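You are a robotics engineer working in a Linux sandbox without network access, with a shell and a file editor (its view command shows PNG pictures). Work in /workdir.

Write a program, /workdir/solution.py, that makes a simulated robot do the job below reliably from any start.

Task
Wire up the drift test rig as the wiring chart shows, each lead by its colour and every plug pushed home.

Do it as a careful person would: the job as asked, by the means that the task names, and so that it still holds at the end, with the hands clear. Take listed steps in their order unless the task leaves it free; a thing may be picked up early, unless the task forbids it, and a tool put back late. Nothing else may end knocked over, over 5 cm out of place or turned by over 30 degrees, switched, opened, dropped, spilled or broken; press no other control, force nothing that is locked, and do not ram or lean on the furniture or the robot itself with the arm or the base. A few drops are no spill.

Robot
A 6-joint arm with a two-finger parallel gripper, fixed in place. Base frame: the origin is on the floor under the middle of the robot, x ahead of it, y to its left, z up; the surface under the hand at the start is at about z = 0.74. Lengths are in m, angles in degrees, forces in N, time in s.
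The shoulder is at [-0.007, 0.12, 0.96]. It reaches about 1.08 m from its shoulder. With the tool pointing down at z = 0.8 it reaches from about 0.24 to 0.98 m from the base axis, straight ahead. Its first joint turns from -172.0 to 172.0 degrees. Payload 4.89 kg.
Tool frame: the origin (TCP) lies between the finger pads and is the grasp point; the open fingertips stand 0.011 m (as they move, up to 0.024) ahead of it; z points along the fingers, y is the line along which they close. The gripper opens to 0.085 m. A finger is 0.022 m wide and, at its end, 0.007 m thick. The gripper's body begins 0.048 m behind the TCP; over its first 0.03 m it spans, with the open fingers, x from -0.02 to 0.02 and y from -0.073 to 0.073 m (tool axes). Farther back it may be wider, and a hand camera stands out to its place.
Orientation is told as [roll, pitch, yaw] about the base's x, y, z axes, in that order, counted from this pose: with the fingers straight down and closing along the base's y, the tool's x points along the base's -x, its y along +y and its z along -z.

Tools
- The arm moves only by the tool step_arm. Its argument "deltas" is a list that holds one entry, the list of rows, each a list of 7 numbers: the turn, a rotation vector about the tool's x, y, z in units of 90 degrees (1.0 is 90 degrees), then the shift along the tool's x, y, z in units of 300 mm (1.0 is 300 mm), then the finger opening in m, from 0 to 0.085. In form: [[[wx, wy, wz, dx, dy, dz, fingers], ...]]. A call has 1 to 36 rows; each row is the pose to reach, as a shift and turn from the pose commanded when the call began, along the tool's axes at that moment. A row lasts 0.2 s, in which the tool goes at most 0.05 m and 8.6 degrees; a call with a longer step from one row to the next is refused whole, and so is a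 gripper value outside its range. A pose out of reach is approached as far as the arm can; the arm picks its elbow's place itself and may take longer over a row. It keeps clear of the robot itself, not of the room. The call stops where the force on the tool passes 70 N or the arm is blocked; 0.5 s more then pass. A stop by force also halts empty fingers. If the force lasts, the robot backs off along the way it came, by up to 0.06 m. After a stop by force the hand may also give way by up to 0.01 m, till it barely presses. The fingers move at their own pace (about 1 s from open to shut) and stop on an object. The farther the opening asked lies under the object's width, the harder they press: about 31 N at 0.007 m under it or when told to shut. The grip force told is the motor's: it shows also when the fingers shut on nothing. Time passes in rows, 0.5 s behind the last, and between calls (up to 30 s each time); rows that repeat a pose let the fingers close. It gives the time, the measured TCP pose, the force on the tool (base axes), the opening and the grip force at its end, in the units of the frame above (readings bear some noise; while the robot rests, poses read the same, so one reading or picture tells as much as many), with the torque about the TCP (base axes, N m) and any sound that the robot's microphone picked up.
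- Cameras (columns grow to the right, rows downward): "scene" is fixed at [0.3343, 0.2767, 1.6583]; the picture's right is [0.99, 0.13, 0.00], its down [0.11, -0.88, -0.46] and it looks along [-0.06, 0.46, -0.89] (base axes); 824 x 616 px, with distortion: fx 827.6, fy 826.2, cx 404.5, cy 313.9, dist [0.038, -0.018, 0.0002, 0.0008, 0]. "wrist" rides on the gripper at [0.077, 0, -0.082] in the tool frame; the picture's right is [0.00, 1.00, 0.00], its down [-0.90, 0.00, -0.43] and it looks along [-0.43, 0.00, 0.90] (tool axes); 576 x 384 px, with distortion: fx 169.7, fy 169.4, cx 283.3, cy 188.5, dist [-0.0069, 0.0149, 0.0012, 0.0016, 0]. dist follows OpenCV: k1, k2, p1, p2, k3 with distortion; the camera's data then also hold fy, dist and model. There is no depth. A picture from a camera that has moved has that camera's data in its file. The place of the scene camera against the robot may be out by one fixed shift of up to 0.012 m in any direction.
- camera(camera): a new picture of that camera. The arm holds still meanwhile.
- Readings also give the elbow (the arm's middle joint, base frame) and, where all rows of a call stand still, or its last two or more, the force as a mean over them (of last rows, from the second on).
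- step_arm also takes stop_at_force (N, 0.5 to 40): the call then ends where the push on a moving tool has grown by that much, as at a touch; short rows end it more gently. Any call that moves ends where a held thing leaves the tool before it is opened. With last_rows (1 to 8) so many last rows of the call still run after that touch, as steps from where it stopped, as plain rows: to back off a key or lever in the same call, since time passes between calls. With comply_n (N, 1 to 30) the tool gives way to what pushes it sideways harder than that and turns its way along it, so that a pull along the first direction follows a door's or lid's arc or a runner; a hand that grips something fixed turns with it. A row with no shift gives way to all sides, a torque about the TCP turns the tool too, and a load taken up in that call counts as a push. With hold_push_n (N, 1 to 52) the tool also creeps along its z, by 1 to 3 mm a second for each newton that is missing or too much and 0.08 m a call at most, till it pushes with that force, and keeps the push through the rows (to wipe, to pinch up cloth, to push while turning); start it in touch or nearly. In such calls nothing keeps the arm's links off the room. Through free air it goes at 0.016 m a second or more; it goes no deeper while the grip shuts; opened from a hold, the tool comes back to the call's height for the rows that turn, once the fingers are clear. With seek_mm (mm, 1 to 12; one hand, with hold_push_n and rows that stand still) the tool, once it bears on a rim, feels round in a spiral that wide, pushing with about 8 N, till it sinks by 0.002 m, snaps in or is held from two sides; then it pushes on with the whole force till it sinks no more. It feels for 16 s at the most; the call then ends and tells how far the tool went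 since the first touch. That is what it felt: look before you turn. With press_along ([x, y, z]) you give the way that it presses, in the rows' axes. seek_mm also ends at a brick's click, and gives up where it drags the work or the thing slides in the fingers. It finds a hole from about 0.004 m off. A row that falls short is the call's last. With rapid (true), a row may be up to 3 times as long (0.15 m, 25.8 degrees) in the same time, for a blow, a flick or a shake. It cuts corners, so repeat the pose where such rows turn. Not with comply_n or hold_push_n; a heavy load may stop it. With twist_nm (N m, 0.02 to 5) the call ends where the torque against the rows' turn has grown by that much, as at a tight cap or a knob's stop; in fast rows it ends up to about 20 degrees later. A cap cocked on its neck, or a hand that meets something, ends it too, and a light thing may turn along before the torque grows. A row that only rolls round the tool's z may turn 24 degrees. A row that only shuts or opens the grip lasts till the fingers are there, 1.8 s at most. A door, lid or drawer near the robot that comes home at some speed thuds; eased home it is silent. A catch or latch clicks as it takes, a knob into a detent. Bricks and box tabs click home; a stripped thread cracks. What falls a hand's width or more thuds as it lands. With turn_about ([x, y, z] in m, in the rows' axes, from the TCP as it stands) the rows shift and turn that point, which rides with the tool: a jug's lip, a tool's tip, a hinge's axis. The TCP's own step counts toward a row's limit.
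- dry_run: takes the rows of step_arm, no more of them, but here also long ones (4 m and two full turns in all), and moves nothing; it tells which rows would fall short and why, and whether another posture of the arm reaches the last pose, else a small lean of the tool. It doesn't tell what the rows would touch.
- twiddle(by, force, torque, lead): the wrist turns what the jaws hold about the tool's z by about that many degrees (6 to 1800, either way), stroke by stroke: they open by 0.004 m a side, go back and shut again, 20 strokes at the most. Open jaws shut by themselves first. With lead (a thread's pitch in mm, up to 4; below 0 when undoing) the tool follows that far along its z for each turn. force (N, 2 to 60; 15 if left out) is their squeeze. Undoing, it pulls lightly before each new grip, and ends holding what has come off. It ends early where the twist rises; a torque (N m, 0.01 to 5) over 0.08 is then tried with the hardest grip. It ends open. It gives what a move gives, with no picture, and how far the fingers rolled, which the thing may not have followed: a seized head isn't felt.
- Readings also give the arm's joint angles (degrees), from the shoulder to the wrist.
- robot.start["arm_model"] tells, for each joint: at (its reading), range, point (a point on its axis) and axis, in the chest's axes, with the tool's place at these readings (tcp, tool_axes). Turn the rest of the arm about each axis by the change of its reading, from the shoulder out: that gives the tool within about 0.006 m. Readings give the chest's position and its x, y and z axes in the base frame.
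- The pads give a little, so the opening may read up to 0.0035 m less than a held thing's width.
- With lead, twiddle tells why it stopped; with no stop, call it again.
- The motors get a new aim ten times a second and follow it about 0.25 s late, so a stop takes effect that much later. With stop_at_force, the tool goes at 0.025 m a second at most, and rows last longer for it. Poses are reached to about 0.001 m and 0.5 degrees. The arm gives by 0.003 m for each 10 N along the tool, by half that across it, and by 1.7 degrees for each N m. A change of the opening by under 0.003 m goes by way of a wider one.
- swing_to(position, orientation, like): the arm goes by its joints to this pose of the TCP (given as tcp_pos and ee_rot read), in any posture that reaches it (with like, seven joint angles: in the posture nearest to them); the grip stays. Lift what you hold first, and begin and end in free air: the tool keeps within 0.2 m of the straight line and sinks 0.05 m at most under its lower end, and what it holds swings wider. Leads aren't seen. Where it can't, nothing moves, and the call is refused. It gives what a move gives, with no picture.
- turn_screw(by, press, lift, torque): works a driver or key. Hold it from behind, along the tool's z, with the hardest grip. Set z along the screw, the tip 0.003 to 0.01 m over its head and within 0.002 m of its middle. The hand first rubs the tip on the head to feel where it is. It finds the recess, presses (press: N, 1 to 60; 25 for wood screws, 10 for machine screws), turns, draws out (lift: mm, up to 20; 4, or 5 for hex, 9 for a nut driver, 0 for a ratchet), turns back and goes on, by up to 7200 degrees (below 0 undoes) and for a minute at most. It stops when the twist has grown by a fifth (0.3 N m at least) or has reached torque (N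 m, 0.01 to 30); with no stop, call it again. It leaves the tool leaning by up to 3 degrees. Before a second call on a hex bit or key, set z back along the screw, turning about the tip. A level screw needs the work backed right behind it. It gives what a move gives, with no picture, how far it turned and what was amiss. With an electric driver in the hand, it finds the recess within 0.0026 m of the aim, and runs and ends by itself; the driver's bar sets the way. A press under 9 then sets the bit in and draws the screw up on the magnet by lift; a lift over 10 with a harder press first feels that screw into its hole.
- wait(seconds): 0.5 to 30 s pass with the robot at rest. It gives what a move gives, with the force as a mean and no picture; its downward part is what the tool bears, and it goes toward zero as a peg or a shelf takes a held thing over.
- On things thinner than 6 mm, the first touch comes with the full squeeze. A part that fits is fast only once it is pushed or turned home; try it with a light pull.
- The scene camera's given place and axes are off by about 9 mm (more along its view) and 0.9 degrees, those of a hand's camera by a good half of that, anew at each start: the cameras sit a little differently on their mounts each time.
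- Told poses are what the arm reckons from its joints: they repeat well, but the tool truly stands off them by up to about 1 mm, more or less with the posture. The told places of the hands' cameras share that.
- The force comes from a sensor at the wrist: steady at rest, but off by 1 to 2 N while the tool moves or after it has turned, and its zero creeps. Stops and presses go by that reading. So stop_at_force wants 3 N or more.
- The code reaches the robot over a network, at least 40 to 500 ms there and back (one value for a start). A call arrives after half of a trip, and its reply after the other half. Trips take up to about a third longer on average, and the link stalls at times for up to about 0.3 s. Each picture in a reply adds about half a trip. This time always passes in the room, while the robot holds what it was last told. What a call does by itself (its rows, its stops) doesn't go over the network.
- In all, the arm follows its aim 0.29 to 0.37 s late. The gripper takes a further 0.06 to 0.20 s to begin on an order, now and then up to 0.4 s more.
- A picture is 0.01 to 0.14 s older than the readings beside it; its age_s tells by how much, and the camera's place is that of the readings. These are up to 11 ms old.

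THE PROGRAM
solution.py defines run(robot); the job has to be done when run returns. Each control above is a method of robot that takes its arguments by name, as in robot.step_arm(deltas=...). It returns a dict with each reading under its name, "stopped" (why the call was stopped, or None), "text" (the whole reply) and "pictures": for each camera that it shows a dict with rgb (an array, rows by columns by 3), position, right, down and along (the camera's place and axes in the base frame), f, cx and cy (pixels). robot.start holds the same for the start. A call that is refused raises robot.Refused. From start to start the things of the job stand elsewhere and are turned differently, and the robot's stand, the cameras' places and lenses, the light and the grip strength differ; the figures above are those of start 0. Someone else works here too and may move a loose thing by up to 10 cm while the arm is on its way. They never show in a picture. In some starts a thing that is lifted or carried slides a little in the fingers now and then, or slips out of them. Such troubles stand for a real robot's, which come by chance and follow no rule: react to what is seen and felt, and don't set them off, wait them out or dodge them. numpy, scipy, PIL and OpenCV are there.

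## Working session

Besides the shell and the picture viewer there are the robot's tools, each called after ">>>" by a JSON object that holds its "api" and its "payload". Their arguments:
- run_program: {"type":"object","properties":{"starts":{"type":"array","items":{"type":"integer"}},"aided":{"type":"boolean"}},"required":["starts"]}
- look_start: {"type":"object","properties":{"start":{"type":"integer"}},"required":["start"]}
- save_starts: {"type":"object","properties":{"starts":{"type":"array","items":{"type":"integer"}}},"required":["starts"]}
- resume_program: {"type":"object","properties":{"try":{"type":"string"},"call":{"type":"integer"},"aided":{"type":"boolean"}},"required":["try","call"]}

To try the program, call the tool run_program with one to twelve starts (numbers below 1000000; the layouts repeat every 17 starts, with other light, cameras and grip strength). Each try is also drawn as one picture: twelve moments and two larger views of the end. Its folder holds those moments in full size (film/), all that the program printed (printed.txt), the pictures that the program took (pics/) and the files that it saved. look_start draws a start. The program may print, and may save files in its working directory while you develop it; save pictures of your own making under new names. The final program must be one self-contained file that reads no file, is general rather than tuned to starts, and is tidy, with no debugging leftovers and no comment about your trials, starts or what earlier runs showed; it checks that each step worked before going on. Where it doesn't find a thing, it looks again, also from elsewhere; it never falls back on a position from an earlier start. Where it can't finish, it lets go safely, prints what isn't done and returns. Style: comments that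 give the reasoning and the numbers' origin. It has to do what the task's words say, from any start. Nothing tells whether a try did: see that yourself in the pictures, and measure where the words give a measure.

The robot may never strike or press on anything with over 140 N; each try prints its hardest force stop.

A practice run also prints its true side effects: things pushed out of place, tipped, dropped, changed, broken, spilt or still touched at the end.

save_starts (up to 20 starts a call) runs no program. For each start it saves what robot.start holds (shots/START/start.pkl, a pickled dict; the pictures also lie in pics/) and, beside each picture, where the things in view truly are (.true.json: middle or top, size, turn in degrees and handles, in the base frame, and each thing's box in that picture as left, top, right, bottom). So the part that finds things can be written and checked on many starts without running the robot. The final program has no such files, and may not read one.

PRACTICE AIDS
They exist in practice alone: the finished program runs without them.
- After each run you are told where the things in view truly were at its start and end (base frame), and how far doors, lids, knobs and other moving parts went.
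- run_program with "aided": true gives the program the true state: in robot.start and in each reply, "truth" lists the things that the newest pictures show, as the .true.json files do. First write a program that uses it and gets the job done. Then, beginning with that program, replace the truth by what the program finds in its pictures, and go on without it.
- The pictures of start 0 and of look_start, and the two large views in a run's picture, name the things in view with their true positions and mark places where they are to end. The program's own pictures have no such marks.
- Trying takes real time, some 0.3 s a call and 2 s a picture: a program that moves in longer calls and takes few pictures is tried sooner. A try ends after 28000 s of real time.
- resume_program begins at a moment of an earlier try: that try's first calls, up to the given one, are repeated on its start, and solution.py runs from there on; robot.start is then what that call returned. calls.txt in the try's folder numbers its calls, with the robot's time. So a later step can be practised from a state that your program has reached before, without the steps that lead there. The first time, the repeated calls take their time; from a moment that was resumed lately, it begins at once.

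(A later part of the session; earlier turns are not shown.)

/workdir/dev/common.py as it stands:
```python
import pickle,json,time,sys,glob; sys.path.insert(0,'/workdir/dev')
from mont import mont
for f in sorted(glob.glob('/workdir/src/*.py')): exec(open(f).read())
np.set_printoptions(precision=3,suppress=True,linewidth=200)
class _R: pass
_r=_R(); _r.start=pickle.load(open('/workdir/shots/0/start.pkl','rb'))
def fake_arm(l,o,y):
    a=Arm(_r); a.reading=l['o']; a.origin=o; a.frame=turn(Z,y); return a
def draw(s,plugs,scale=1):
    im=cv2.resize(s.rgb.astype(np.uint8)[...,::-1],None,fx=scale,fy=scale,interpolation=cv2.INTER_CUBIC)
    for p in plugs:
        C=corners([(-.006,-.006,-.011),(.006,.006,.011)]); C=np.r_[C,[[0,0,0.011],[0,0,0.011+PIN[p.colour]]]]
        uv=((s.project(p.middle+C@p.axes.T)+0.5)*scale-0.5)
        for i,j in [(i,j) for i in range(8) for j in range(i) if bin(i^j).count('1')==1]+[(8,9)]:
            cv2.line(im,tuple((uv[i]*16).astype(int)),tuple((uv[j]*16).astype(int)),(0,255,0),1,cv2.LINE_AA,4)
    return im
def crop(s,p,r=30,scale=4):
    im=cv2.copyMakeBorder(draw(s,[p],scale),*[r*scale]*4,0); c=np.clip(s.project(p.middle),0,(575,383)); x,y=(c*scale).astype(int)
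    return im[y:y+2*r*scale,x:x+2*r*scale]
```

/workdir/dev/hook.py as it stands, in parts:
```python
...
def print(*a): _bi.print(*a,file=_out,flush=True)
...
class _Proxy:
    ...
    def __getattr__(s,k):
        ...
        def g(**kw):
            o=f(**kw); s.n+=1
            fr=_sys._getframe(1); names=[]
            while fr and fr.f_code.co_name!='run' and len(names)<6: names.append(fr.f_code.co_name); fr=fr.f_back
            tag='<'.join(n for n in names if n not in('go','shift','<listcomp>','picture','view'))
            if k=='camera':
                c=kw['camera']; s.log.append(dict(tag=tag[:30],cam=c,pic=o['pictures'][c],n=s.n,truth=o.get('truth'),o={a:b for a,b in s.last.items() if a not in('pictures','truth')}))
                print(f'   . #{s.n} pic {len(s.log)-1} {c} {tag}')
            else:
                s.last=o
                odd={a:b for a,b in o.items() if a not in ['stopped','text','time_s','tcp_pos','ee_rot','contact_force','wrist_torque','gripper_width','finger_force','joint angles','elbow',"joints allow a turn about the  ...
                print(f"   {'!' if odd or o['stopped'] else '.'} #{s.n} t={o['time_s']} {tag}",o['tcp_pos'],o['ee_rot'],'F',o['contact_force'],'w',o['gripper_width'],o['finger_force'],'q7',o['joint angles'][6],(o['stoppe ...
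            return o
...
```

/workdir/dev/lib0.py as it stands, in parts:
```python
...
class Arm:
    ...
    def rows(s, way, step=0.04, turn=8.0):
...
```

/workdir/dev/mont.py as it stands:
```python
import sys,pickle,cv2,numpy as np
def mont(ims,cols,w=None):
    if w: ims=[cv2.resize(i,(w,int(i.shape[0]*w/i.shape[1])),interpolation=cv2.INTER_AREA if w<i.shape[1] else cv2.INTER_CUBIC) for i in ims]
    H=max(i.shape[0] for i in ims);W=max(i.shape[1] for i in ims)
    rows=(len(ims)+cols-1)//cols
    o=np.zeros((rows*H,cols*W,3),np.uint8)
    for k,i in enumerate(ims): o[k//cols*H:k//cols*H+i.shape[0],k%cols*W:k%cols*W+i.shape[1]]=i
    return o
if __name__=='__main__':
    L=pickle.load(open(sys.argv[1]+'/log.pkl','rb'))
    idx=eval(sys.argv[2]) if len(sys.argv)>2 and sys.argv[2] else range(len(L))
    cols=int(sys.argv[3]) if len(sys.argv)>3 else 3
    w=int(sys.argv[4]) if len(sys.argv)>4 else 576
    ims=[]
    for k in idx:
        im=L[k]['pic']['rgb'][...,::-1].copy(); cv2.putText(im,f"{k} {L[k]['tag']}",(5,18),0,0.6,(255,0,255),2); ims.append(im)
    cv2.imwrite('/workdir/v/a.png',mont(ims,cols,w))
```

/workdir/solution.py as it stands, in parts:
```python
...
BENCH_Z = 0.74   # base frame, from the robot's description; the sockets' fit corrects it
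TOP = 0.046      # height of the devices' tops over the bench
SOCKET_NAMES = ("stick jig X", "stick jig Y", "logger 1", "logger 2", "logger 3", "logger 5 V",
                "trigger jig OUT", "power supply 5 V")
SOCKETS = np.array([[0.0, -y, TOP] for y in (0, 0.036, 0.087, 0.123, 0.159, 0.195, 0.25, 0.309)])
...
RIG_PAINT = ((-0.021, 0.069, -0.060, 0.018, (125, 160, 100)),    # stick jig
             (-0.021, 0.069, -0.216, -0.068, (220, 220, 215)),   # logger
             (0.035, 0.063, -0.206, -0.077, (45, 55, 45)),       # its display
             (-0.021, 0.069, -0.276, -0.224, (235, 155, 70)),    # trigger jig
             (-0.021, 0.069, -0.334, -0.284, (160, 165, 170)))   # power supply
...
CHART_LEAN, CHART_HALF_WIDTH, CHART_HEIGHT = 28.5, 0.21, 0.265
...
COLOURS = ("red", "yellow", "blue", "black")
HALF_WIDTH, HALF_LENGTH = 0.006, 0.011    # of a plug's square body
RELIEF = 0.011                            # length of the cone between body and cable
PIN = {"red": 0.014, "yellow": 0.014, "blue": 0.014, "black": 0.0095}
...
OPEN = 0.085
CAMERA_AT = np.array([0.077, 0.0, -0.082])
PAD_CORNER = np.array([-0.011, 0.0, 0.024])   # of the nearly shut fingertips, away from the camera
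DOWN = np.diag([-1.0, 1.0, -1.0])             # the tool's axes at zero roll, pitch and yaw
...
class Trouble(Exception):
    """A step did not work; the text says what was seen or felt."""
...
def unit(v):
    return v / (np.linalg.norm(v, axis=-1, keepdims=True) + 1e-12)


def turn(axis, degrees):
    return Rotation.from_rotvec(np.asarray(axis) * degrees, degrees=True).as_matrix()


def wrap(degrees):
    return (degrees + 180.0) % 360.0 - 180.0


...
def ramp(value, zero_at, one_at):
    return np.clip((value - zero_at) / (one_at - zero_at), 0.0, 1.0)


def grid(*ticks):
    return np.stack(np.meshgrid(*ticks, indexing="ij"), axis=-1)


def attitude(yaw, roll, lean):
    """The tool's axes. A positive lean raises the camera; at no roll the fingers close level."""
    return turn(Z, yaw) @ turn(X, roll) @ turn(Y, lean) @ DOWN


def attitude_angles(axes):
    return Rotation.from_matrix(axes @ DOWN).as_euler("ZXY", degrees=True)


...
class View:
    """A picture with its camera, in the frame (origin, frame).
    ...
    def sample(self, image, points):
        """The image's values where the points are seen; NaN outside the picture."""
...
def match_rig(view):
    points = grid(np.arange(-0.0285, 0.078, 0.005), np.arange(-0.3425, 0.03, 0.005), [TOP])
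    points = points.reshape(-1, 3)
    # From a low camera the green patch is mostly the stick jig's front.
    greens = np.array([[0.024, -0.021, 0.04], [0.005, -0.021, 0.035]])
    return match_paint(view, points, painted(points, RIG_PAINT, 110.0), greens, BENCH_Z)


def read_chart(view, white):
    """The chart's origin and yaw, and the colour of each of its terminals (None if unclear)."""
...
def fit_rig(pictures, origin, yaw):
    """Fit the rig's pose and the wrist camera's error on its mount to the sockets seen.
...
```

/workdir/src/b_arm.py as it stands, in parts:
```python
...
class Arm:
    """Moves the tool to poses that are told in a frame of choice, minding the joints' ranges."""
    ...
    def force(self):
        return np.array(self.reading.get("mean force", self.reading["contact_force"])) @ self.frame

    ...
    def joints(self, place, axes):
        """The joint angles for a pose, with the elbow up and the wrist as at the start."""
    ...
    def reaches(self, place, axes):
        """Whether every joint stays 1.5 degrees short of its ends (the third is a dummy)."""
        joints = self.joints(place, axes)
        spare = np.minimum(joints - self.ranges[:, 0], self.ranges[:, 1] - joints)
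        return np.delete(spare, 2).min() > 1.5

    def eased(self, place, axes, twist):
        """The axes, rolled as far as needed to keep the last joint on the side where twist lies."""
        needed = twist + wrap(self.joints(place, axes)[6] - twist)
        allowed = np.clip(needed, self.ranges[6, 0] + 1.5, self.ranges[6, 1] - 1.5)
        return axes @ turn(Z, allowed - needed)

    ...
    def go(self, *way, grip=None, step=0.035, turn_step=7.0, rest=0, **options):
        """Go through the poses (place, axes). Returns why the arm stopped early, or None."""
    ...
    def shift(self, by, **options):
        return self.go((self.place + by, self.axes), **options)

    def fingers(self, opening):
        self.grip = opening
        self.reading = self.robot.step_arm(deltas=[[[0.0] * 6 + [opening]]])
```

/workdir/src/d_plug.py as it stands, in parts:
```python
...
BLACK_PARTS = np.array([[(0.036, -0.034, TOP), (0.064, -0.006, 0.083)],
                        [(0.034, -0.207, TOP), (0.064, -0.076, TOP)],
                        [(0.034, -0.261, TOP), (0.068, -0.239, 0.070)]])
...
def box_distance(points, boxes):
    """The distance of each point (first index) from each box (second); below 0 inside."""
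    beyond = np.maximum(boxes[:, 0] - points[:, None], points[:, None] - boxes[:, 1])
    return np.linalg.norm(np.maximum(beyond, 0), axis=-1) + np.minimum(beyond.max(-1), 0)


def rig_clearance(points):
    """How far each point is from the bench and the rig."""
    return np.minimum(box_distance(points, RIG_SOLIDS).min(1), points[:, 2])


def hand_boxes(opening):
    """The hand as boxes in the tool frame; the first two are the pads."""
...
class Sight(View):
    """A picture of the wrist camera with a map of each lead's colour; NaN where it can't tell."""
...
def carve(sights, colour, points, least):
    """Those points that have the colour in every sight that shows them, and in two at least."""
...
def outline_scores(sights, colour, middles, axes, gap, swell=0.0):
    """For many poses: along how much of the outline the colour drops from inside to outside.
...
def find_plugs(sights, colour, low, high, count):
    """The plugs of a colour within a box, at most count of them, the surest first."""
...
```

```bash
cd /workdir; cat > src/e_plan.py <<'EOF'
# ---------------------------------------------------------------------------------------------
# Choosing a grip

# slant is the angle from the tool's z to the pin, toward the camera.
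Grip = namedtuple("Grip", "plug place axes opening slant cost")

# Beyond this lean the camera (plugging in) or the wrist (picking up) comes too near the bench.
MOST_LEAN = 56
WALL = 0.19   # y of the wall left of the bench; the rig is screwed down, so this doesn't change


def hand_points(opening):
    """Points on the hand's boxes, and how much room each needs beyond what the pads need."""
    boxes = hand_boxes(opening)
    points = [grid(*np.linspace(low, high, 4).T).reshape(-1, 3) for low, high in boxes]
    room = [0.0] * 4 + [0.002] * 2 + [0.005] * (len(boxes) - 6)
    return np.concatenate(points), np.repeat(room, 64)


def clearance(hand, place, axes, chart):
    """The hand's least spare room against bench, rig, wall and chart (origin, yaw)."""
    points = place + hand[0] @ axes.T
    ahead, aside, up = ((points - chart[0]) @ turn(Z, chart[1])).T
    lean = np.radians(CHART_LEAN)
    to_chart = np.max([up * np.sin(lean) - ahead * np.cos(lean), abs(aside) - CHART_HALF_WIDTH,
                       up - CHART_HEIGHT], axis=0)
    # Wall and chart are known less well, and the stick and the trigger must not be touched.
    shunned = np.min([to_chart, WALL - points[:, 1],
                      box_distance(points, BLACK_PARTS[::2]).min(1)], axis=0)
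    return (np.minimum(rig_clearance(points), shunned - 0.008) - hand[1]).min()


def clutter_near(sights, plug):
    """Points, 2.5 mm apart, on the leads round a plug, without the plug and its cable's start."""
    ticks = np.arange(-0.06, 0.06, 0.0025)
    points = grid(plug.middle[0] + ticks, plug.middle[1] + ticks,
                  np.arange(0.002, plug.middle[2] + 0.06, 0.0025)).reshape(-1, 3)
    points = np.concatenate([carve(sights, colour, points, 0.65 if colour == "black" else 0.5)
                             for colour in COLOURS])
    local = (points - plug.middle) @ plug.axes
    behind = np.maximum(-local[:, 2] - HALF_LENGTH - RELIEF, 0)
    own = (np.hypot(local[:, 0], local[:, 1]) < 0.0095 + 0.3 * behind) & (local[:, 2] < 0.025)
    return points[~own & (rig_clearance(points) > 0.0015)]


def settled(plug):
    """A plug that lies on the bench lies flat on one face, which is surer than its fit."""
    pin = plug.axes[:, 2].copy()
    if plug.middle[2] > HALF_WIDTH + 0.003 or abs(pin[2]) > 0.15:
        return plug
    if abs(pin[2]) < 0.05:
        pin = unit(pin * (1, 1, 0))
    side = unit(np.cross(Z, pin))
    height = HALF_WIDTH + HALF_LENGTH * abs(pin[2])
    return plug._replace(middle=np.r_[plug.middle[:2], height],
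                         axes=np.column_stack([np.cross(side, pin), side, pin]))


def grip_choices():
    """Ways to pinch a plug as (cost, roll, slant, skew, depth, opening), the best first.

    roll is round the pin, from a face; shutting fingers square a plug that is rolled or skewed.
    depth is how far the pads' corner reaches past the plug's axis; the bench allows 4.5 mm.
    A slant over MOST_LEAN can't plug in and only serves to lay the plug down better.
    """
    choices = []
    for roll, slant, skew, depth, opening in itertools.product(
            range(0, 360, 15), (25, 32, 40, 48, 55, 75, 90, 105), (0, -5, 5, -10, 10),
            (0.0065, 0.0045, 0.0025), (0.024, 0.018)):
        cost = ((wrap(4 * roll) / 100) ** 2 + abs(slant - 40) / 20 + 8 * (slant > MOST_LEAN)
                + (skew / 9) ** 2 + ((0.0065 - depth) / 0.003) ** 2 + (opening < 0.02))
        choices.append((cost, roll, slant, skew, depth, opening))
    return sorted(choices)


GRIP_CHOICES = grip_choices()


def plan_grip(arm, plug, clutter, chart):
    """The cheapest grip that the arm reaches and that keeps the hand clear, or None."""
    plug = settled(plug)
    hands = {opening: hand_points(opening) for opening in {choice[5] for choice in GRIP_CHOICES}}
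    best = None
    for cost, roll, slant, skew, depth, opening in GRIP_CHOICES:
        if best and cost >= best.cost:
            break
        side = plug.axes @ turn(Z, roll) @ turn(X, skew)
        axes = side @ turn(Y, -slant)
        if -axes[2, 2] < np.cos(np.radians(MOST_LEAN)):
            continue
        # The pads' other corner stays 3 mm behind the plug's face, which has to meet the device.
        behind = 0.003 + 0.022 * np.sin(np.radians(slant))
        place = plug.middle + side @ (-depth, 0, HALF_LENGTH - behind) - axes @ PAD_CORNER
        if clearance(hands[opening], place, axes, chart) < 0.001 or not arm.reaches(place, axes):
            continue
        boxes = hand_boxes(opening)
        boxes[0, 0, 1] = boxes[1, 1, 1] = 0.0   # with the space that the pads sweep
        near = ramp(box_distance((clutter - place) @ axes, boxes), 0.003, 0.0)
        # 10 mm of cable is about 10 points. What the pads would pinch or land on counts most.
        cost += 1.2 * np.sqrt(near[:, :2].max(1).sum() + 0.2 * near[:, 2:].max(1).sum())
        if best is None or cost < best.cost:
            best = Grip(plug, place, axes, opening, slant, cost)
    return best


def buried(sights, colour):
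    """How many square mm of a lead on the bench lie under other leads: they leave gaps in it."""
    points = grid(np.arange(-0.32, -0.035, 0.001), np.arange(-0.45, 0.16, 0.001), [0.003])[:, :, 0]
    disc = cv2.getStructuringElement(cv2.MORPH_ELLIPSE, (17, 17))
    votes = np.zeros(points.shape[:2])
    for sight in sights:
        masks = {name: sight.sample(image, points) > (0.65 if name == "black" else 0.4)
                 for name, image in sight.maps.items()}
        own = masks.pop(colour)
        gaps = (cv2.morphologyEx(own.astype(np.uint8), cv2.MORPH_CLOSE, disc) > 0) & ~own
        votes += ndimage.binary_dilation(gaps & np.any(list(masks.values()), axis=0))
    return int((votes >= 2).sum())


EOF
cat > src/f_job.py <<'EOF'
# ---------------------------------------------------------------------------------------------
# The job

HIGH = 0.22    # at this height the tool clears the leads' arches, and a dangling plug the bench
ARCHES = np.array([[(-0.035, -0.33, 0.0), (0.035, 0.02, 0.15)]])   # where plugged-in leads stand
BENCH = (-0.31, -0.5, 0.006), (0.1, 0.18, 0.11)                    # where plugs are looked for
SURE = 0.5     # plugs score 0.6 to 0.9, cables and shadows mostly under 0.4

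# A held plug: its colour, its pin's tip in the tool frame and its slant.
Held = namedtuple("Held", "colour tip slant")


class Job:
    def __init__(self, robot):
        self.robot = robot
        self.arm = Arm(robot)
        self.open_hand = hand_points(OPEN)
        self.mount, self.white = np.zeros(6), np.ones(3)
        self.chart = None
        self.wiring = {}     # colour: its two sockets, from the left
        self.home = set()    # the sockets whose plugs are home
        self.held = None

    # Moving and looking

    def picture(self, camera):
        return self.robot.camera(camera=camera)["pictures"][camera]

    def sight(self):
        return Sight(self.picture("wrist"), self.mount, self.arm, self.white)

    def move(self, *way, **options):
        """A move through free air, which has to arrive."""
        stopped = self.arm.go(*way, **options)
        if self.held and not self.holding():
            colour, self.held = self.held.colour, None
            raise Trouble(f"the {colour} plug has left the fingers")
        if stopped or np.linalg.norm(self.arm.place - way[-1][0]) > 0.01:
            raise Trouble(f"the arm did not arrive: {stopped or 'out of reach'}")

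    def is_free(self, place, axes):
        """Whether the open hand has 12 mm of room, also from the leads lying or standing about."""
        points = place + self.open_hand[0] @ axes.T
        return (clearance(self.open_hand, place, axes, self.chart) > 0.012
                and points[:, 2].min() > 0.03 and box_distance(points, ARCHES).min() > 0)

    def high_way(self, place, axes):
        """Up, round and over to above a pose. The wrist turns well inside the bench's edges."""
        def aloft(point):
            return np.array([-0.1, np.clip(point[1], -0.26, -0.02), max(HIGH, point[2])])

        now, axes_now = self.arm.place, self.arm.axes
        twist = self.arm.joints(place, axes)[6]
        return [(np.r_[now[:2], max(now[2], 0.1)], axes_now),
                (aloft(now), self.arm.eased(aloft(now), axes_now, self.arm.last_joint)),
                (aloft(place), self.arm.eased(aloft(place), axes, twist))]

    def travel(self, place, axes):
        """Bring the open hand to a free pose: straight where that is free, else over the top."""
        way = [(place, axes)]
        turns_round = abs(self.arm.joints(place, axes)[6] - self.arm.last_joint) > 60
        if turns_round or not all(self.is_free(*row) for row in self.arm.rows(way, 0.02, 7.0)):
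            way = self.high_way(place, axes) + way
        self.move(*way, grip=OPEN)

    def look_from(self, eyes, lean, yaw=0):
        """Sights from these places of the camera, beginning at the nearer end of the list."""
        axes = attitude(yaw, 0, lean)
        places = [np.array(eye) - axes @ CAMERA_AT for eye in eyes]
        if np.linalg.norm(places[-1] - self.arm.place) < np.linalg.norm(places[0] - self.arm.place):
            places.reverse()
        sights = []
        for place in places:
            self.travel(place, axes)
            sights.append(self.sight())
        return sights

    def look_at_bench(self, aside=0.0):
        return self.look_from([(-0.17, aside - 0.3, 0.24), (-0.12, aside - 0.2, 0.27),
                               (-0.18, aside - 0.12, 0.24), (-0.15, aside - 0.02, 0.24)], 5)

    def look_at_sockets(self, sockets):
        left, right = SOCKETS[min(sockets), 1] + 0.05, SOCKETS[max(sockets), 1] - 0.06
        return self.look_from([(-0.185, left, 0.12), (-0.165, (left + right) / 2, 0.17),
                               (-0.185, right, 0.12)], -30)

    # Getting to know the place

    def spot_rig(self):
        """Rough poses of the rig: from the scene camera, then with the wrist's from about."""
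        for picture in self.robot.start["pictures"].values():
            yield match_rig(View(picture))
        for bearing in (55, 20, 80):
            self.arm.origin, self.arm.frame = BENCH_Z * Z, turn(Z, bearing)
            self.move((np.array([0.5, 0.0, 0.33]), attitude(0, 0, -15)), grip=OPEN)
            for camera in ("wrist", "scene"):
                yield match_rig(View(self.picture(camera)))

    def find_rig(self):
        """Set the arm's frame to the rig's, and find the wrist camera's mount and colour cast."""
        def picture_from(eye, yaw, lean):
            axes = attitude(yaw, 0, lean)
            self.move((eye - axes @ CAMERA_AT, axes), grip=OPEN)
            return self.picture("wrist")

        for score, origin, yaw in self.spot_rig():
            if score > 0.5:
                self.arm.origin, self.arm.frame = origin, turn(Z, yaw)
                pictures = [picture_from((-0.14, -0.155, 0.31), 0, 0)]
                score, origin, yaw = match_rig(View(pictures[0]))
                if score > 0.6:
                    break
        else:
            raise Trouble("the rig is nowhere to be seen")
        self.arm.origin, self.arm.frame = origin, turn(Z, yaw)
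        # Views with the wrist turned both ways tell a shift of the camera from one of the rig.
        pictures += [picture_from(*pose) for pose in (
            ((-0.15, -0.25, 0.15), 0, -30), ((-0.15, -0.06, 0.15), 0, -30),
            ((-0.05, -0.155, 0.24), 80, 0), ((-0.04, -0.2, 0.19), 150, 40))]
        origin, yaw, self.mount, agreeing = fit_rig(pictures, origin, yaw)
        if sum(agreeing) < 24 or min(agreeing) < 3:
            raise Trouble(f"too few sockets agree between the pictures: {agreeing}")
        self.arm.origin, self.arm.frame = origin, turn(Z, yaw)
        view = View(pictures[0], self.mount, origin, self.arm.frame)
        logger = grid((-0.012, 0.008), np.arange(-0.2, -0.08, 0.005), [TOP]).reshape(-1, 3)
        white = np.nanmedian(view.sample(view.rgb, logger), axis=0) / RIG_PAINT[1][4]
        self.white = white / white.mean()
        DEBUG(self, origin, yaw, agreeing)

    def read_wiring(self):
        axes = attitude(155, 0, 60)
        for eye in ((-0.05, -0.17, 0.29), (-0.08, -0.22, 0.33), (-0.03, -0.1, 0.31)):
            self.move((eye - axes @ CAMERA_AT, axes))
            origin, yaw, colours = read_chart(self.sight(), self.white)
            if all(colours.count(colour) == 2 for colour in COLOURS):
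                self.chart = origin, yaw
                self.wiring = {colour: [k for k, seen in enumerate(colours) if seen == colour]
                               for colour in COLOURS}
                for colour, (one, other) in self.wiring.items():
                    print(f"chart: {colour} joins {SOCKET_NAMES[one]} and {SOCKET_NAMES[other]}")
                return
        raise Trouble("the chart can't be read")

    # Telling how a lead stands

    def socket_of(self, plug):
        """The socket of its colour that a plug's pin is in, or None."""
        tip = plug.middle + (HALF_LENGTH + PIN[plug.colour]) * plug.axes[:, 2]
        for socket in self.wiring[plug.colour]:
            off = tip - SOCKETS[socket]
            if np.hypot(off[0], off[1]) < 0.005 and off[2] < -0.003 and plug.axes[2, 2] < -0.9:
                return socket
        return None

    def filled(self, colour):
        return [socket for socket in self.wiring[colour] if socket in self.home]

    def confirm(self, sights, colour):
        """Keep only those of a lead's plugs as home whose bodies are seen down on the device."""
        for socket in self.filled(colour):
            gap = seating_gap(sights, colour, socket)
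            DEBUG("gap", socket, gap)
            if gap is None or gap > 0.0015:
                self.home.discard(socket)
                print(f"the {colour} plug is not seen home in {SOCKET_NAMES[socket]}")

    def grips_for(self, sights, colour, low, high):
        """Grips on those of a lead's plugs within a box that aren't home."""
        plugs = [plug for plug in find_plugs(sights, colour, low, high, 2)
                 if self.socket_of(plug) not in self.home]
        DEBUG("plugs", plugs)
        grips = [plan_grip(self.arm, plug, clutter_near(sights, plug), self.chart)
                 for plug in plugs[:2 - len(self.filled(colour))] if plug.score > SURE]
        DEBUG("grips", grips)
        return [grip for grip in grips if grip]

    def next_grip(self, troubles):
        """A begun lead is finished first; then comes the one that lies on top and most free."""
        left = [colour for colour in COLOURS if len(self.filled(colour)) < 2]
        for colour in left:
            if self.filled(colour) and troubles[colour] <= min(troubles[c] for c in left) + 3:
                sights = self.look_at_sockets(self.wiring[colour])
                self.confirm(sights, colour)
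                grips = self.grips_for(sights, colour, *BENCH)
                if grips:
                    return min(grips, key=lambda grip: grip.cost)
        for look in (self.look_at_bench, lambda: self.look_at_sockets((0, 3)),
                     lambda: self.look_at_sockets((4, 7)), lambda: self.look_at_bench(-0.07)):
            sights = look()
            costed = [(grip.cost + min(buried(sights, colour), 20) / 2 + 2 * troubles[colour], grip)
                      for colour in left for grip in self.grips_for(sights, colour, *BENCH)]
            DEBUG("buried", [(c, buried(sights, c)) for c in left])
            if costed:
                return min(costed, key=lambda pair: pair[0])[1]
        return None

    # Picking up and putting down

    def holding(self):
        """Whether the fingers stand as on a plug's body; a cable is 4 mm, the relief under 8."""
        return 0.0085 < self.arm.width < 0.018

    def look_closely(self, grip):
        """Find the plug anew from three places near it, with the hand turned as it will grip."""
        twist = self.arm.joints(grip.place, grip.axes)[6]
        across = unit(grip.axes[:, 1] * (1, 1, 0))
        sights = []
        for aside in (0.085, -0.085, 0.0):
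            place = grip.place - 0.05 * grip.axes[:, 2] + aside * across
            for _ in range(40):
                axes = self.arm.eased(place, grip.axes, twist)
                if self.is_free(place, axes):
                    break
                place = place + 0.005 * unit(np.array([-0.25, -0.155, HIGH]) - place)
            self.travel(place, axes)
            sights.append(self.sight())
        middle = grip.plug.middle
        grips = self.grips_for(sights, grip.plug.colour, middle - 0.012, middle + 0.013)
        if not grips:
            raise Trouble(f"from near by, no {grip.plug.colour} plug can be gripped where one was")
        return grips[0]

    def pick(self, grip):
        plug, ahead = grip.plug, grip.axes[:, 2]
        if abs(self.arm.joints(grip.place, grip.axes)[6] - self.arm.last_joint) > 60:
            raise Trouble(f"the {plug.colour} plug is turned otherwise than it seemed")
        self.arm.fingers(grip.opening)
        self.move((grip.place - 0.025 * ahead, grip.axes), step=0.02)
        self.arm.go((grip.place, grip.axes), step=0.004, stop_at_force=5)
        if (grip.place - self.arm.place) @ ahead > 0.0025:
            raise Trouble(f"the fingers met something beside the {plug.colour} plug")
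        if self.arm.reading["stopped"]:
            self.arm.shift(-0.001 * ahead)
        self.arm.fingers(0.0)
        if not self.holding() or self.arm.width > 0.0138:
            raise Trouble(f"the fingers shut to {self.arm.width} m, not on a plug's flats")
        # The pads centre the plug and turn it into the plane between them.
        middle = (plug.middle - self.arm.place) @ self.arm.axes * (1, 0, 1)
        pin = unit(plug.axes[:, 2] @ self.arm.axes * (1, 0, 1))
        self.held = Held(plug.colour, middle + (HALF_LENGTH + PIN[plug.colour]) * pin,
                         np.degrees(np.arctan2(pin[0], pin[2])))
        DEBUG("held", self.held)

    def let_go(self):
        """Open just enough to spare the neighbours, and draw back along the fingers."""
        self.held = None
        if self.arm.grip < OPEN:
            self.arm.fingers(0.024)
            self.arm.shift(-0.06 * self.arm.axes[:, 2], step=0.015)

    def tip(self):
        return self.arm.place + self.arm.axes @ self.held.tip

    def pin_down(self, tip):
        """The pose that has the held pin's tip at a point, pointing down as far as it can."""
        axes = attitude(0, 0, -min(self.held.slant, MOST_LEAN + 5))
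        return np.array(tip) - axes @ self.held.tip, axes

    def lift_to_front(self):
        """Bring a plug that is near the rig to before the devices, clear of their tops."""
        x, y, z = self.tip()
        self.move((self.arm.place + 0.008 * Z, self.arm.axes),
                  self.pin_down((min(x, -0.04), y, max(z, TOP) + 0.012)), step=0.015, turn_step=5)

    def put_down(self):
        """Leave the held plug where it is easily picked up again."""
        if self.filled(self.held.colour):
            self.lift_to_front()
            y = SOCKETS[self.wiring[self.held.colour], 1].mean()
            self.move(self.pin_down((-0.05, y, TOP + 0.012)), step=0.015)
            place, axes = self.pin_down((-0.05, y, 0.004))
        else:
            axes = attitude(160, 0, min(90 - self.held.slant, MOST_LEAN))
            place = (-0.06, self.free_y, HALF_WIDTH + 0.002) - axes @ self.held.tip
            self.move(*self.high_way(place, axes))
        self.move((place + 0.02 * Z, axes), step=0.015)
        self.arm.go((place, axes), step=0.004, stop_at_force=4)
        self.let_go()

    # Plugging in

    def carry(self, socket):
        """Bring the pin over the socket from the front, so that the lead stays before the rig."""
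        over = SOCKETS[socket] + 0.012 * Z
        if self.filled(self.held.colour):
            self.lift_to_front()
            self.move(self.pin_down(over - 0.04 * X), self.pin_down(over), step=0.015)
        else:
            # The other plug hangs 58 mm lower: it has to clear the leads on the bench, yet be
            # below the devices' tops when it gets to them.
            before = self.pin_down(SOCKETS[socket] + (-0.065, 0, 0.034))
            self.move(*self.high_way(*before))
            self.move(before, step=0.025)
            self.move(self.pin_down(SOCKETS[socket] + (-0.035, 0, 0.022)), self.pin_down(over),
                      step=0.012)

    def press(self, by, step, force):
        """Go down with a guard. Returns whether the plug snapped in."""
        self.arm.shift(-by * Z, step=step, stop_at_force=force, rest=1)
        DEBUG("press", self.tip() - (0, 0, TOP), self.arm.force)
        if not self.holding():
            colour, self.held = self.held.colour, None
            raise Trouble(f"the {colour} plug has left the fingers")
        return "snap" in str(self.arm.reading.get("heard"))

    def is_caught(self):
        """Whether the pin is in a hole: only then is it held from both sides when unloaded."""
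        self.arm.shift(self.arm.force[2] / 3500 * Z + 0.0007 * Z)   # the arm gives 1 mm to 3.5 N
        pushes = []
        for by in (0.002, -0.004, 0.002):
            self.arm.shift(by * Y, step=0.002, rest=2)
            pushes.append(self.arm.force[1])
        DEBUG("caught", pushes)
        return pushes[1] - pushes[0] > 3.0

    def push_home(self):
        """Push until the plug has snapped in and bears twice the 9 N that it slides at."""
        snapped = False
        for _ in range(4):
            to_go = max(self.tip()[2] - (TOP - PIN[self.held.colour]), 0)
            snapped |= self.press(to_go + (22 - self.arm.force[2]) / 3500, 0.0012, 30)
            if self.arm.force[2] > 16 or self.arm.reading["stopped"]:
                break
        return snapped

    def enter(self, socket):
        """Feel for the hole. It takes the pin from 2 mm off, and the pads leave only x unsure."""
        for off in (0, 1, -1, 2, -2, 3, -3):
            pose = self.pin_down(SOCKETS[socket] + (0.003 * off, 0, 0.003))
            self.arm.go((np.r_[pose[0][:2], self.arm.place[2]], pose[1]))
            self.arm.go(pose, step=0.003, stop_at_force=5, rest=1)
            DEBUG("hover", self.tip() - SOCKETS[socket], self.arm.force)
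            DEBUG(self.picture, "wrist")
            self.press(0.008, 0.001, 14)
            if self.tip()[2] < TOP - 0.002:
                return
            self.arm.shift(0.008 * Z)
        raise Trouble(f"the pin does not find the hole of {SOCKET_NAMES[socket]}")

    def seat(self, socket):
        """Push the plug home. One that is held askew jams half way; let loose, it stands straight."""
        for _ in range(3):
            if self.push_home():
                self.home.add(socket)
                self.arm.shift(self.arm.force[2] / 3500 * Z)
                print(f"the {self.held.colour} plug has snapped into {SOCKET_NAMES[socket]}")
                self.let_go()
                return
            if not self.is_caught():
                raise Trouble(f"the pin is not in {SOCKET_NAMES[socket]}")
            self.arm.fingers(0.018)
            self.arm.go(self.pin_down(np.r_[SOCKETS[socket, :2], self.tip()[2] + 0.001]))
            self.arm.fingers(0.0)
        # Whether it is home without a snap is left to the next look at it.
        self.home.add(socket)
        self.let_go()

    def plug_in(self, grip, partner):
        plug = grip.plug
        self.pick(grip)
        socket = self.socket_of(plug)
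        if socket is None and grip.slant > MOST_LEAN:
            self.put_down()
            return
        if socket is None:
            # The tool's y will point to the left; the U should open toward the other socket.
            empty = [k for k in self.wiring[plug.colour] if k not in self.home]
            socket = empty[-1] if (partner - plug.middle) @ grip.axes[:, 1] > 0 else empty[0]
            self.carry(socket)
            self.enter(socket)
        self.seat(socket)

    def work(self):
        self.find_rig()
        self.read_wiring()
        troubles = dict.fromkeys(COLOURS, 0)
        for _ in range(20):
            if len(self.home) == len(SOCKETS):
                for half in ((0, 3), (4, 7)):
                    sights = self.look_at_sockets(half)
                    for colour in COLOURS:
                        if self.wiring[colour][0] in range(half[0], half[1] + 1):
                            self.confirm(sights, colour)
                if len(self.home) == len(SOCKETS):
                    return
            grip = self.next_grip(troubles)
            if grip is None:
                raise Trouble("no plug that is still loose can be seen and gripped")
            try:
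                others = [g.plug.middle for g in self.last_grips[grip.plug.colour] if g is not grip]
                self.free_y = np.clip(grip.plug.middle[1], -0.26, -0.02)
                self.plug_in(self.look_closely(grip), others[0] if others else grip.plug.middle)
            except Trouble as trouble:
                print(f"trying again: {trouble}")
                troubles[grip.plug.colour] += 1
                if self.held:
                    self.put_down()
                else:
                    self.let_go()


def run(robot):
    job = Job(robot)
    try:
        job.work()
    except Trouble as trouble:
        print(trouble)
    print(sorted(job.home))
EOF
python3 - <<'EOF'
s=open('/workdir/src/f_job.py').read()
s=s.replace('''        return [grip for grip in grips if grip]
''','''        self.last_grips[colour] = [grip for grip in grips if grip]
        return [grip for grip in grips if grip]
''').replace("        self.held = None\n\n    # Moving","        self.held = None\n        self.last_grips = {}\n\n    # Moving")
open('/workdir/src/f_job.py','w').write(s)
s=open('/workdir/src/b_arm.py').read().replace('_rows','rows'); open('/workdir/src/b_arm.py','w').write(s)
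s=open('/workdir/src/d_plug.py').read()
s+='''def seating_gap(sights, colour, socket):
    """How far the plug's body stands over the device at a socket, or None if none is there."""
    ticks = (-0.0012, -0.0006, 0, 0.0006, 0.0012)
    poses = grid(ticks, ticks, np.arange(-0.001, 0.012, 0.0003), range(0, 90, 15)).reshape(-1, 4)
    axes = Rotation.from_euler("z", poses[:, 3:], degrees=True).as_matrix() @ DOWN
    scores = outline_scores(sights, colour, SOCKETS[socket] + HALF_LENGTH * Z + poses[:, :3],
                            axes, 1.2, 0.3)
    DEBUG("seating", scores.max(), poses[scores.argmax()])
    return poses[scores.argmax(), 2] if scores.max() > 0.4 else None


'''
open('/workdir/src/d_plug.py','w').write(s)
EOF
cat >> dev/hook.py <<'EOF'
_job=[None]
def _fmt(x):
    if isinstance(x,list): return '['+'; '.join(map(_fmt,x))+']'
    if isinstance(x,Plug): return f"{x.colour} {x.score:.2f} {(x.middle*1000).round(1)} d{x.axes[:,2].round(2)} f{x.axes[:,0].round(2)}"
    if isinstance(x,Grip): return f"cost {x.cost:.1f} slant {x.slant} op {x.opening} att {attitude_angles(x.axes).round(0)}"
    return str(x)
def DEBUG(*a):
    if isinstance(a[0],Job):
        _job[0]=a[0]; _pk.dump((a[1],a[2],a[0].mount,a[0].white),open('cal.pkl','wb')); print('  > cal',*a[1:],a[0].mount); return
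    if callable(a[0]): a[0](*a[1:]); return
    j=_job[0]; extra=''
    if a[0] in('held','hover','press') and j.arm.reading.get('truth') and j.held:
        T=[((t['centre']-j.arm.origin)@j.arm.frame,t['tilt']) for t in j.arm.reading['truth'] if t['name']==j.held.colour+' plug']
        s=np.radians(j.held.slant); c=j.arm.place+j.arm.axes@(j.held.tip-np.array([np.sin(s),0,np.cos(s)])*(PIN[j.held.colour]+0.033)/2)
        if T: t=min(T,key=lambda t:np.linalg.norm(t[0]-c)); extra=f"true-belief {((t[0]-c)*1000).round(1)} tilt {t[1]}"
    print('  >',*map(_fmt,a),extra)
EOF
sed -i 's/^np.set_printoptions(precision=3/DEBUG=lambda *a:None\n&/' dev/common.py
cat > dev/build.sh <<'EOF'
#!/bin/bash
# build.sh -> dev build (logs out.txt, log.pkl, cal.pkl); build.sh final -> clean file
cd /workdir
if [ "$1" = final ]; then cat src/*.py | grep -v '^ *DEBUG(' > solution.py; else cat src/*.py $1 dev/hook.py > solution.py; fi
python3 -m py_compile solution.py && wc -l solution.py
EOF
chmod +x dev/build.sh; dev/build.sh; cat > dev/t_plan.py <<'EOF'
exec(open('/workdir/dev/common.py').read())
for st in [3,11,13]:
    L=pickle.load(open(f'runs/006_start{st}/log.pkl','rb')); o,y,m=pickle.load(open(f'runs/006_start{st}/cal.pkl','rb'))
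    S=[Sight(l['pic'],m,fake_arm(l,o,y),np.ones(3)) for l in L]; a=fake_arm(L[0],o,y); ch=read_chart(S[7],np.ones(3))[:2]
    for c in COLOURS:
        for p in find_plugs(S[:4],c,*BENCH,2)[:2]:
            t=time.time(); cl=clutter_near(S[:4],p); g=plan_grip(a,p,cl,ch)
            print(st,c,buried(S[:4],c),p.middle,len(cl),(round(g.cost,1),g.slant,g.opening,attitude_angles(g.axes),g.place) if g else None,round(time.time()-t,1))
EOF
python3 dev/t_plan.py | sed 's/np.float64//; s/array//g'
```

```text
1198 solution.py
3 red 0 [-0.127 -0.146  0.006] 308 ((3.8), 40, 0.024, ([176.635,   0.   ,  50.   ]), ([-0.145, -0.145,  0.025])) 0.3
3 red 0 [-0.124 -0.1    0.006] 326 ((3.3), 40, 0.024, ([176.333,   0.   ,  50.   ]), ([-0.142, -0.099,  0.025])) 0.3
3 yellow 0 [-0.179 -0.26   0.006] 453 ((4.3), 40, 0.024, ([-150.429,   -0.   ,   53.419]), ([-0.195, -0.269,  0.025])) 0.4
3 yellow 0 [-0.155 -0.3    0.006] 396 ((8.4), 40, 0.024, ([-150.123,   -0.   ,   54.316]), ([-0.172, -0.309,  0.025])) 0.4
3 blue 0 [-0.122 -0.029  0.005] 438 ((6.3), 48, 0.024, ([-155.148,   -0.   ,   42.   ]), ([-0.137, -0.036,  0.027])) 0.4
3 blue 0 [-0.138  0.014  0.005] 392 ((12.1), 48, 0.024, ([-164.741,   -0.   ,   42.   ]), ([-0.153,  0.01 ,  0.027])) 0.5
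3 black 0 [-0.07  -0.276  0.004] 90 ((2.3), 40, 0.024, ([-169.11,   -0.  ,   50.  ]), ([-0.087, -0.279,  0.025])) 0.2
3 black 0 [-0.08  -0.231  0.005] 145 ((0.4), 40, 0.024, ([-168.264,   -0.   ,   50.   ]), ([-0.097, -0.235,  0.025])) 0.1
11 red 0 [-0.104 -0.098  0.006] 328 ((5.4), 40, 0.024, ([173.196,   0.   ,  50.   ]), ([-0.121, -0.096,  0.025])) 0.4
11 red 0 [-0.101 -0.143  0.006] 336 ((4.1), 40, 0.024, ([-171.111,   -0.   ,   50.   ]), ([-0.118, -0.146,  0.025])) 0.3
11 yellow 0 [-0.159 -0.307  0.006] 621 ((11.1), 48, 0.024, ([157.758,   0.   ,  42.   ]), ([-0.174, -0.3  ,  0.027])) 0.4
11 yellow 0 [-0.143 -0.263  0.007] 652 ((6.5), 40, 0.024, ([158.942,   0.   ,  50.   ]), ([-0.159, -0.256,  0.025])) 0.4
11 blue 0 [-0.14  -0.016  0.005] 470 ((5.8), 40, 0.024, ([162.88,   0.  ,  50.  ]), ([-0.157, -0.011,  0.025])) 0.4
11 blue 0 [-0.127  0.028  0.005] 414 ((11.7), 40, 0.024, ([162.769,   0.   ,  50.   ]), ([-0.143,  0.033,  0.025])) 0.4
11 black 0 [-0.078 -0.262  0.005] 89 ((2.5), 40, 0.024, ([-167.9,   -0. ,   50. ]), ([-0.096, -0.266,  0.025])) 0.2
11 black 0 [-0.089 -0.218  0.005] 389 ((0.4), 40, 0.024, ([-167.411,   -0.   ,   50.   ]), ([-0.106, -0.221,  0.025])) 0.1
13 red 0 [-0.141 -0.135  0.005] 419 ((6.1), 40, 0.024, ([165.571,   0.   ,  50.   ]), ([-0.158, -0.13 ,  0.025])) 0.4
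13 red 0 [-0.132 -0.091  0.006] 453 ((4.3), 40, 0.024, ([171.122,   0.   ,  50.   ]), ([-0.149, -0.088,  0.025])) 0.3
13 yellow 0 [-0.101 -0.316  0.005] 1400 ((7.1), 40, 0.024, ([177.769,   0.   ,  50.   ]), ([-0.118, -0.315,  0.025])) 0.4
13 yellow 0 [-0.1   -0.269  0.005] 461 ((6.0), 40, 0.024, ([179.277,   0.   ,  50.   ]), ([-0.118, -0.269,  0.025])) 0.4
13 blue 0 [-0.123  0.011  0.006] 301 ((6.6), 40, 0.024, ([-147.729,   -0.   ,   50.   ]), ([-0.137,  0.002,  0.025])) 0.4
13 blue 0 [-0.098 -0.028  0.006] 398 ((4.0), 40, 0.024, ([-148.234,   -0.   ,   50.   ]), ([-0.113, -0.037,  0.025])) 0.3
13 black 0 [-0.115 -0.186  0.004] 387 ((0.4), 40, 0.024, ([-157.446,   -0.   ,   50.   ]), ([-0.132, -0.192,  0.025])) 0.1
13 black 0 [-0.098 -0.228  0.005] 370 ((0.4), 40, 0.024, ([-157.992,   -0.   ,   50.   ]), ([-0.114, -0.235,  0.025])) 0.1
```

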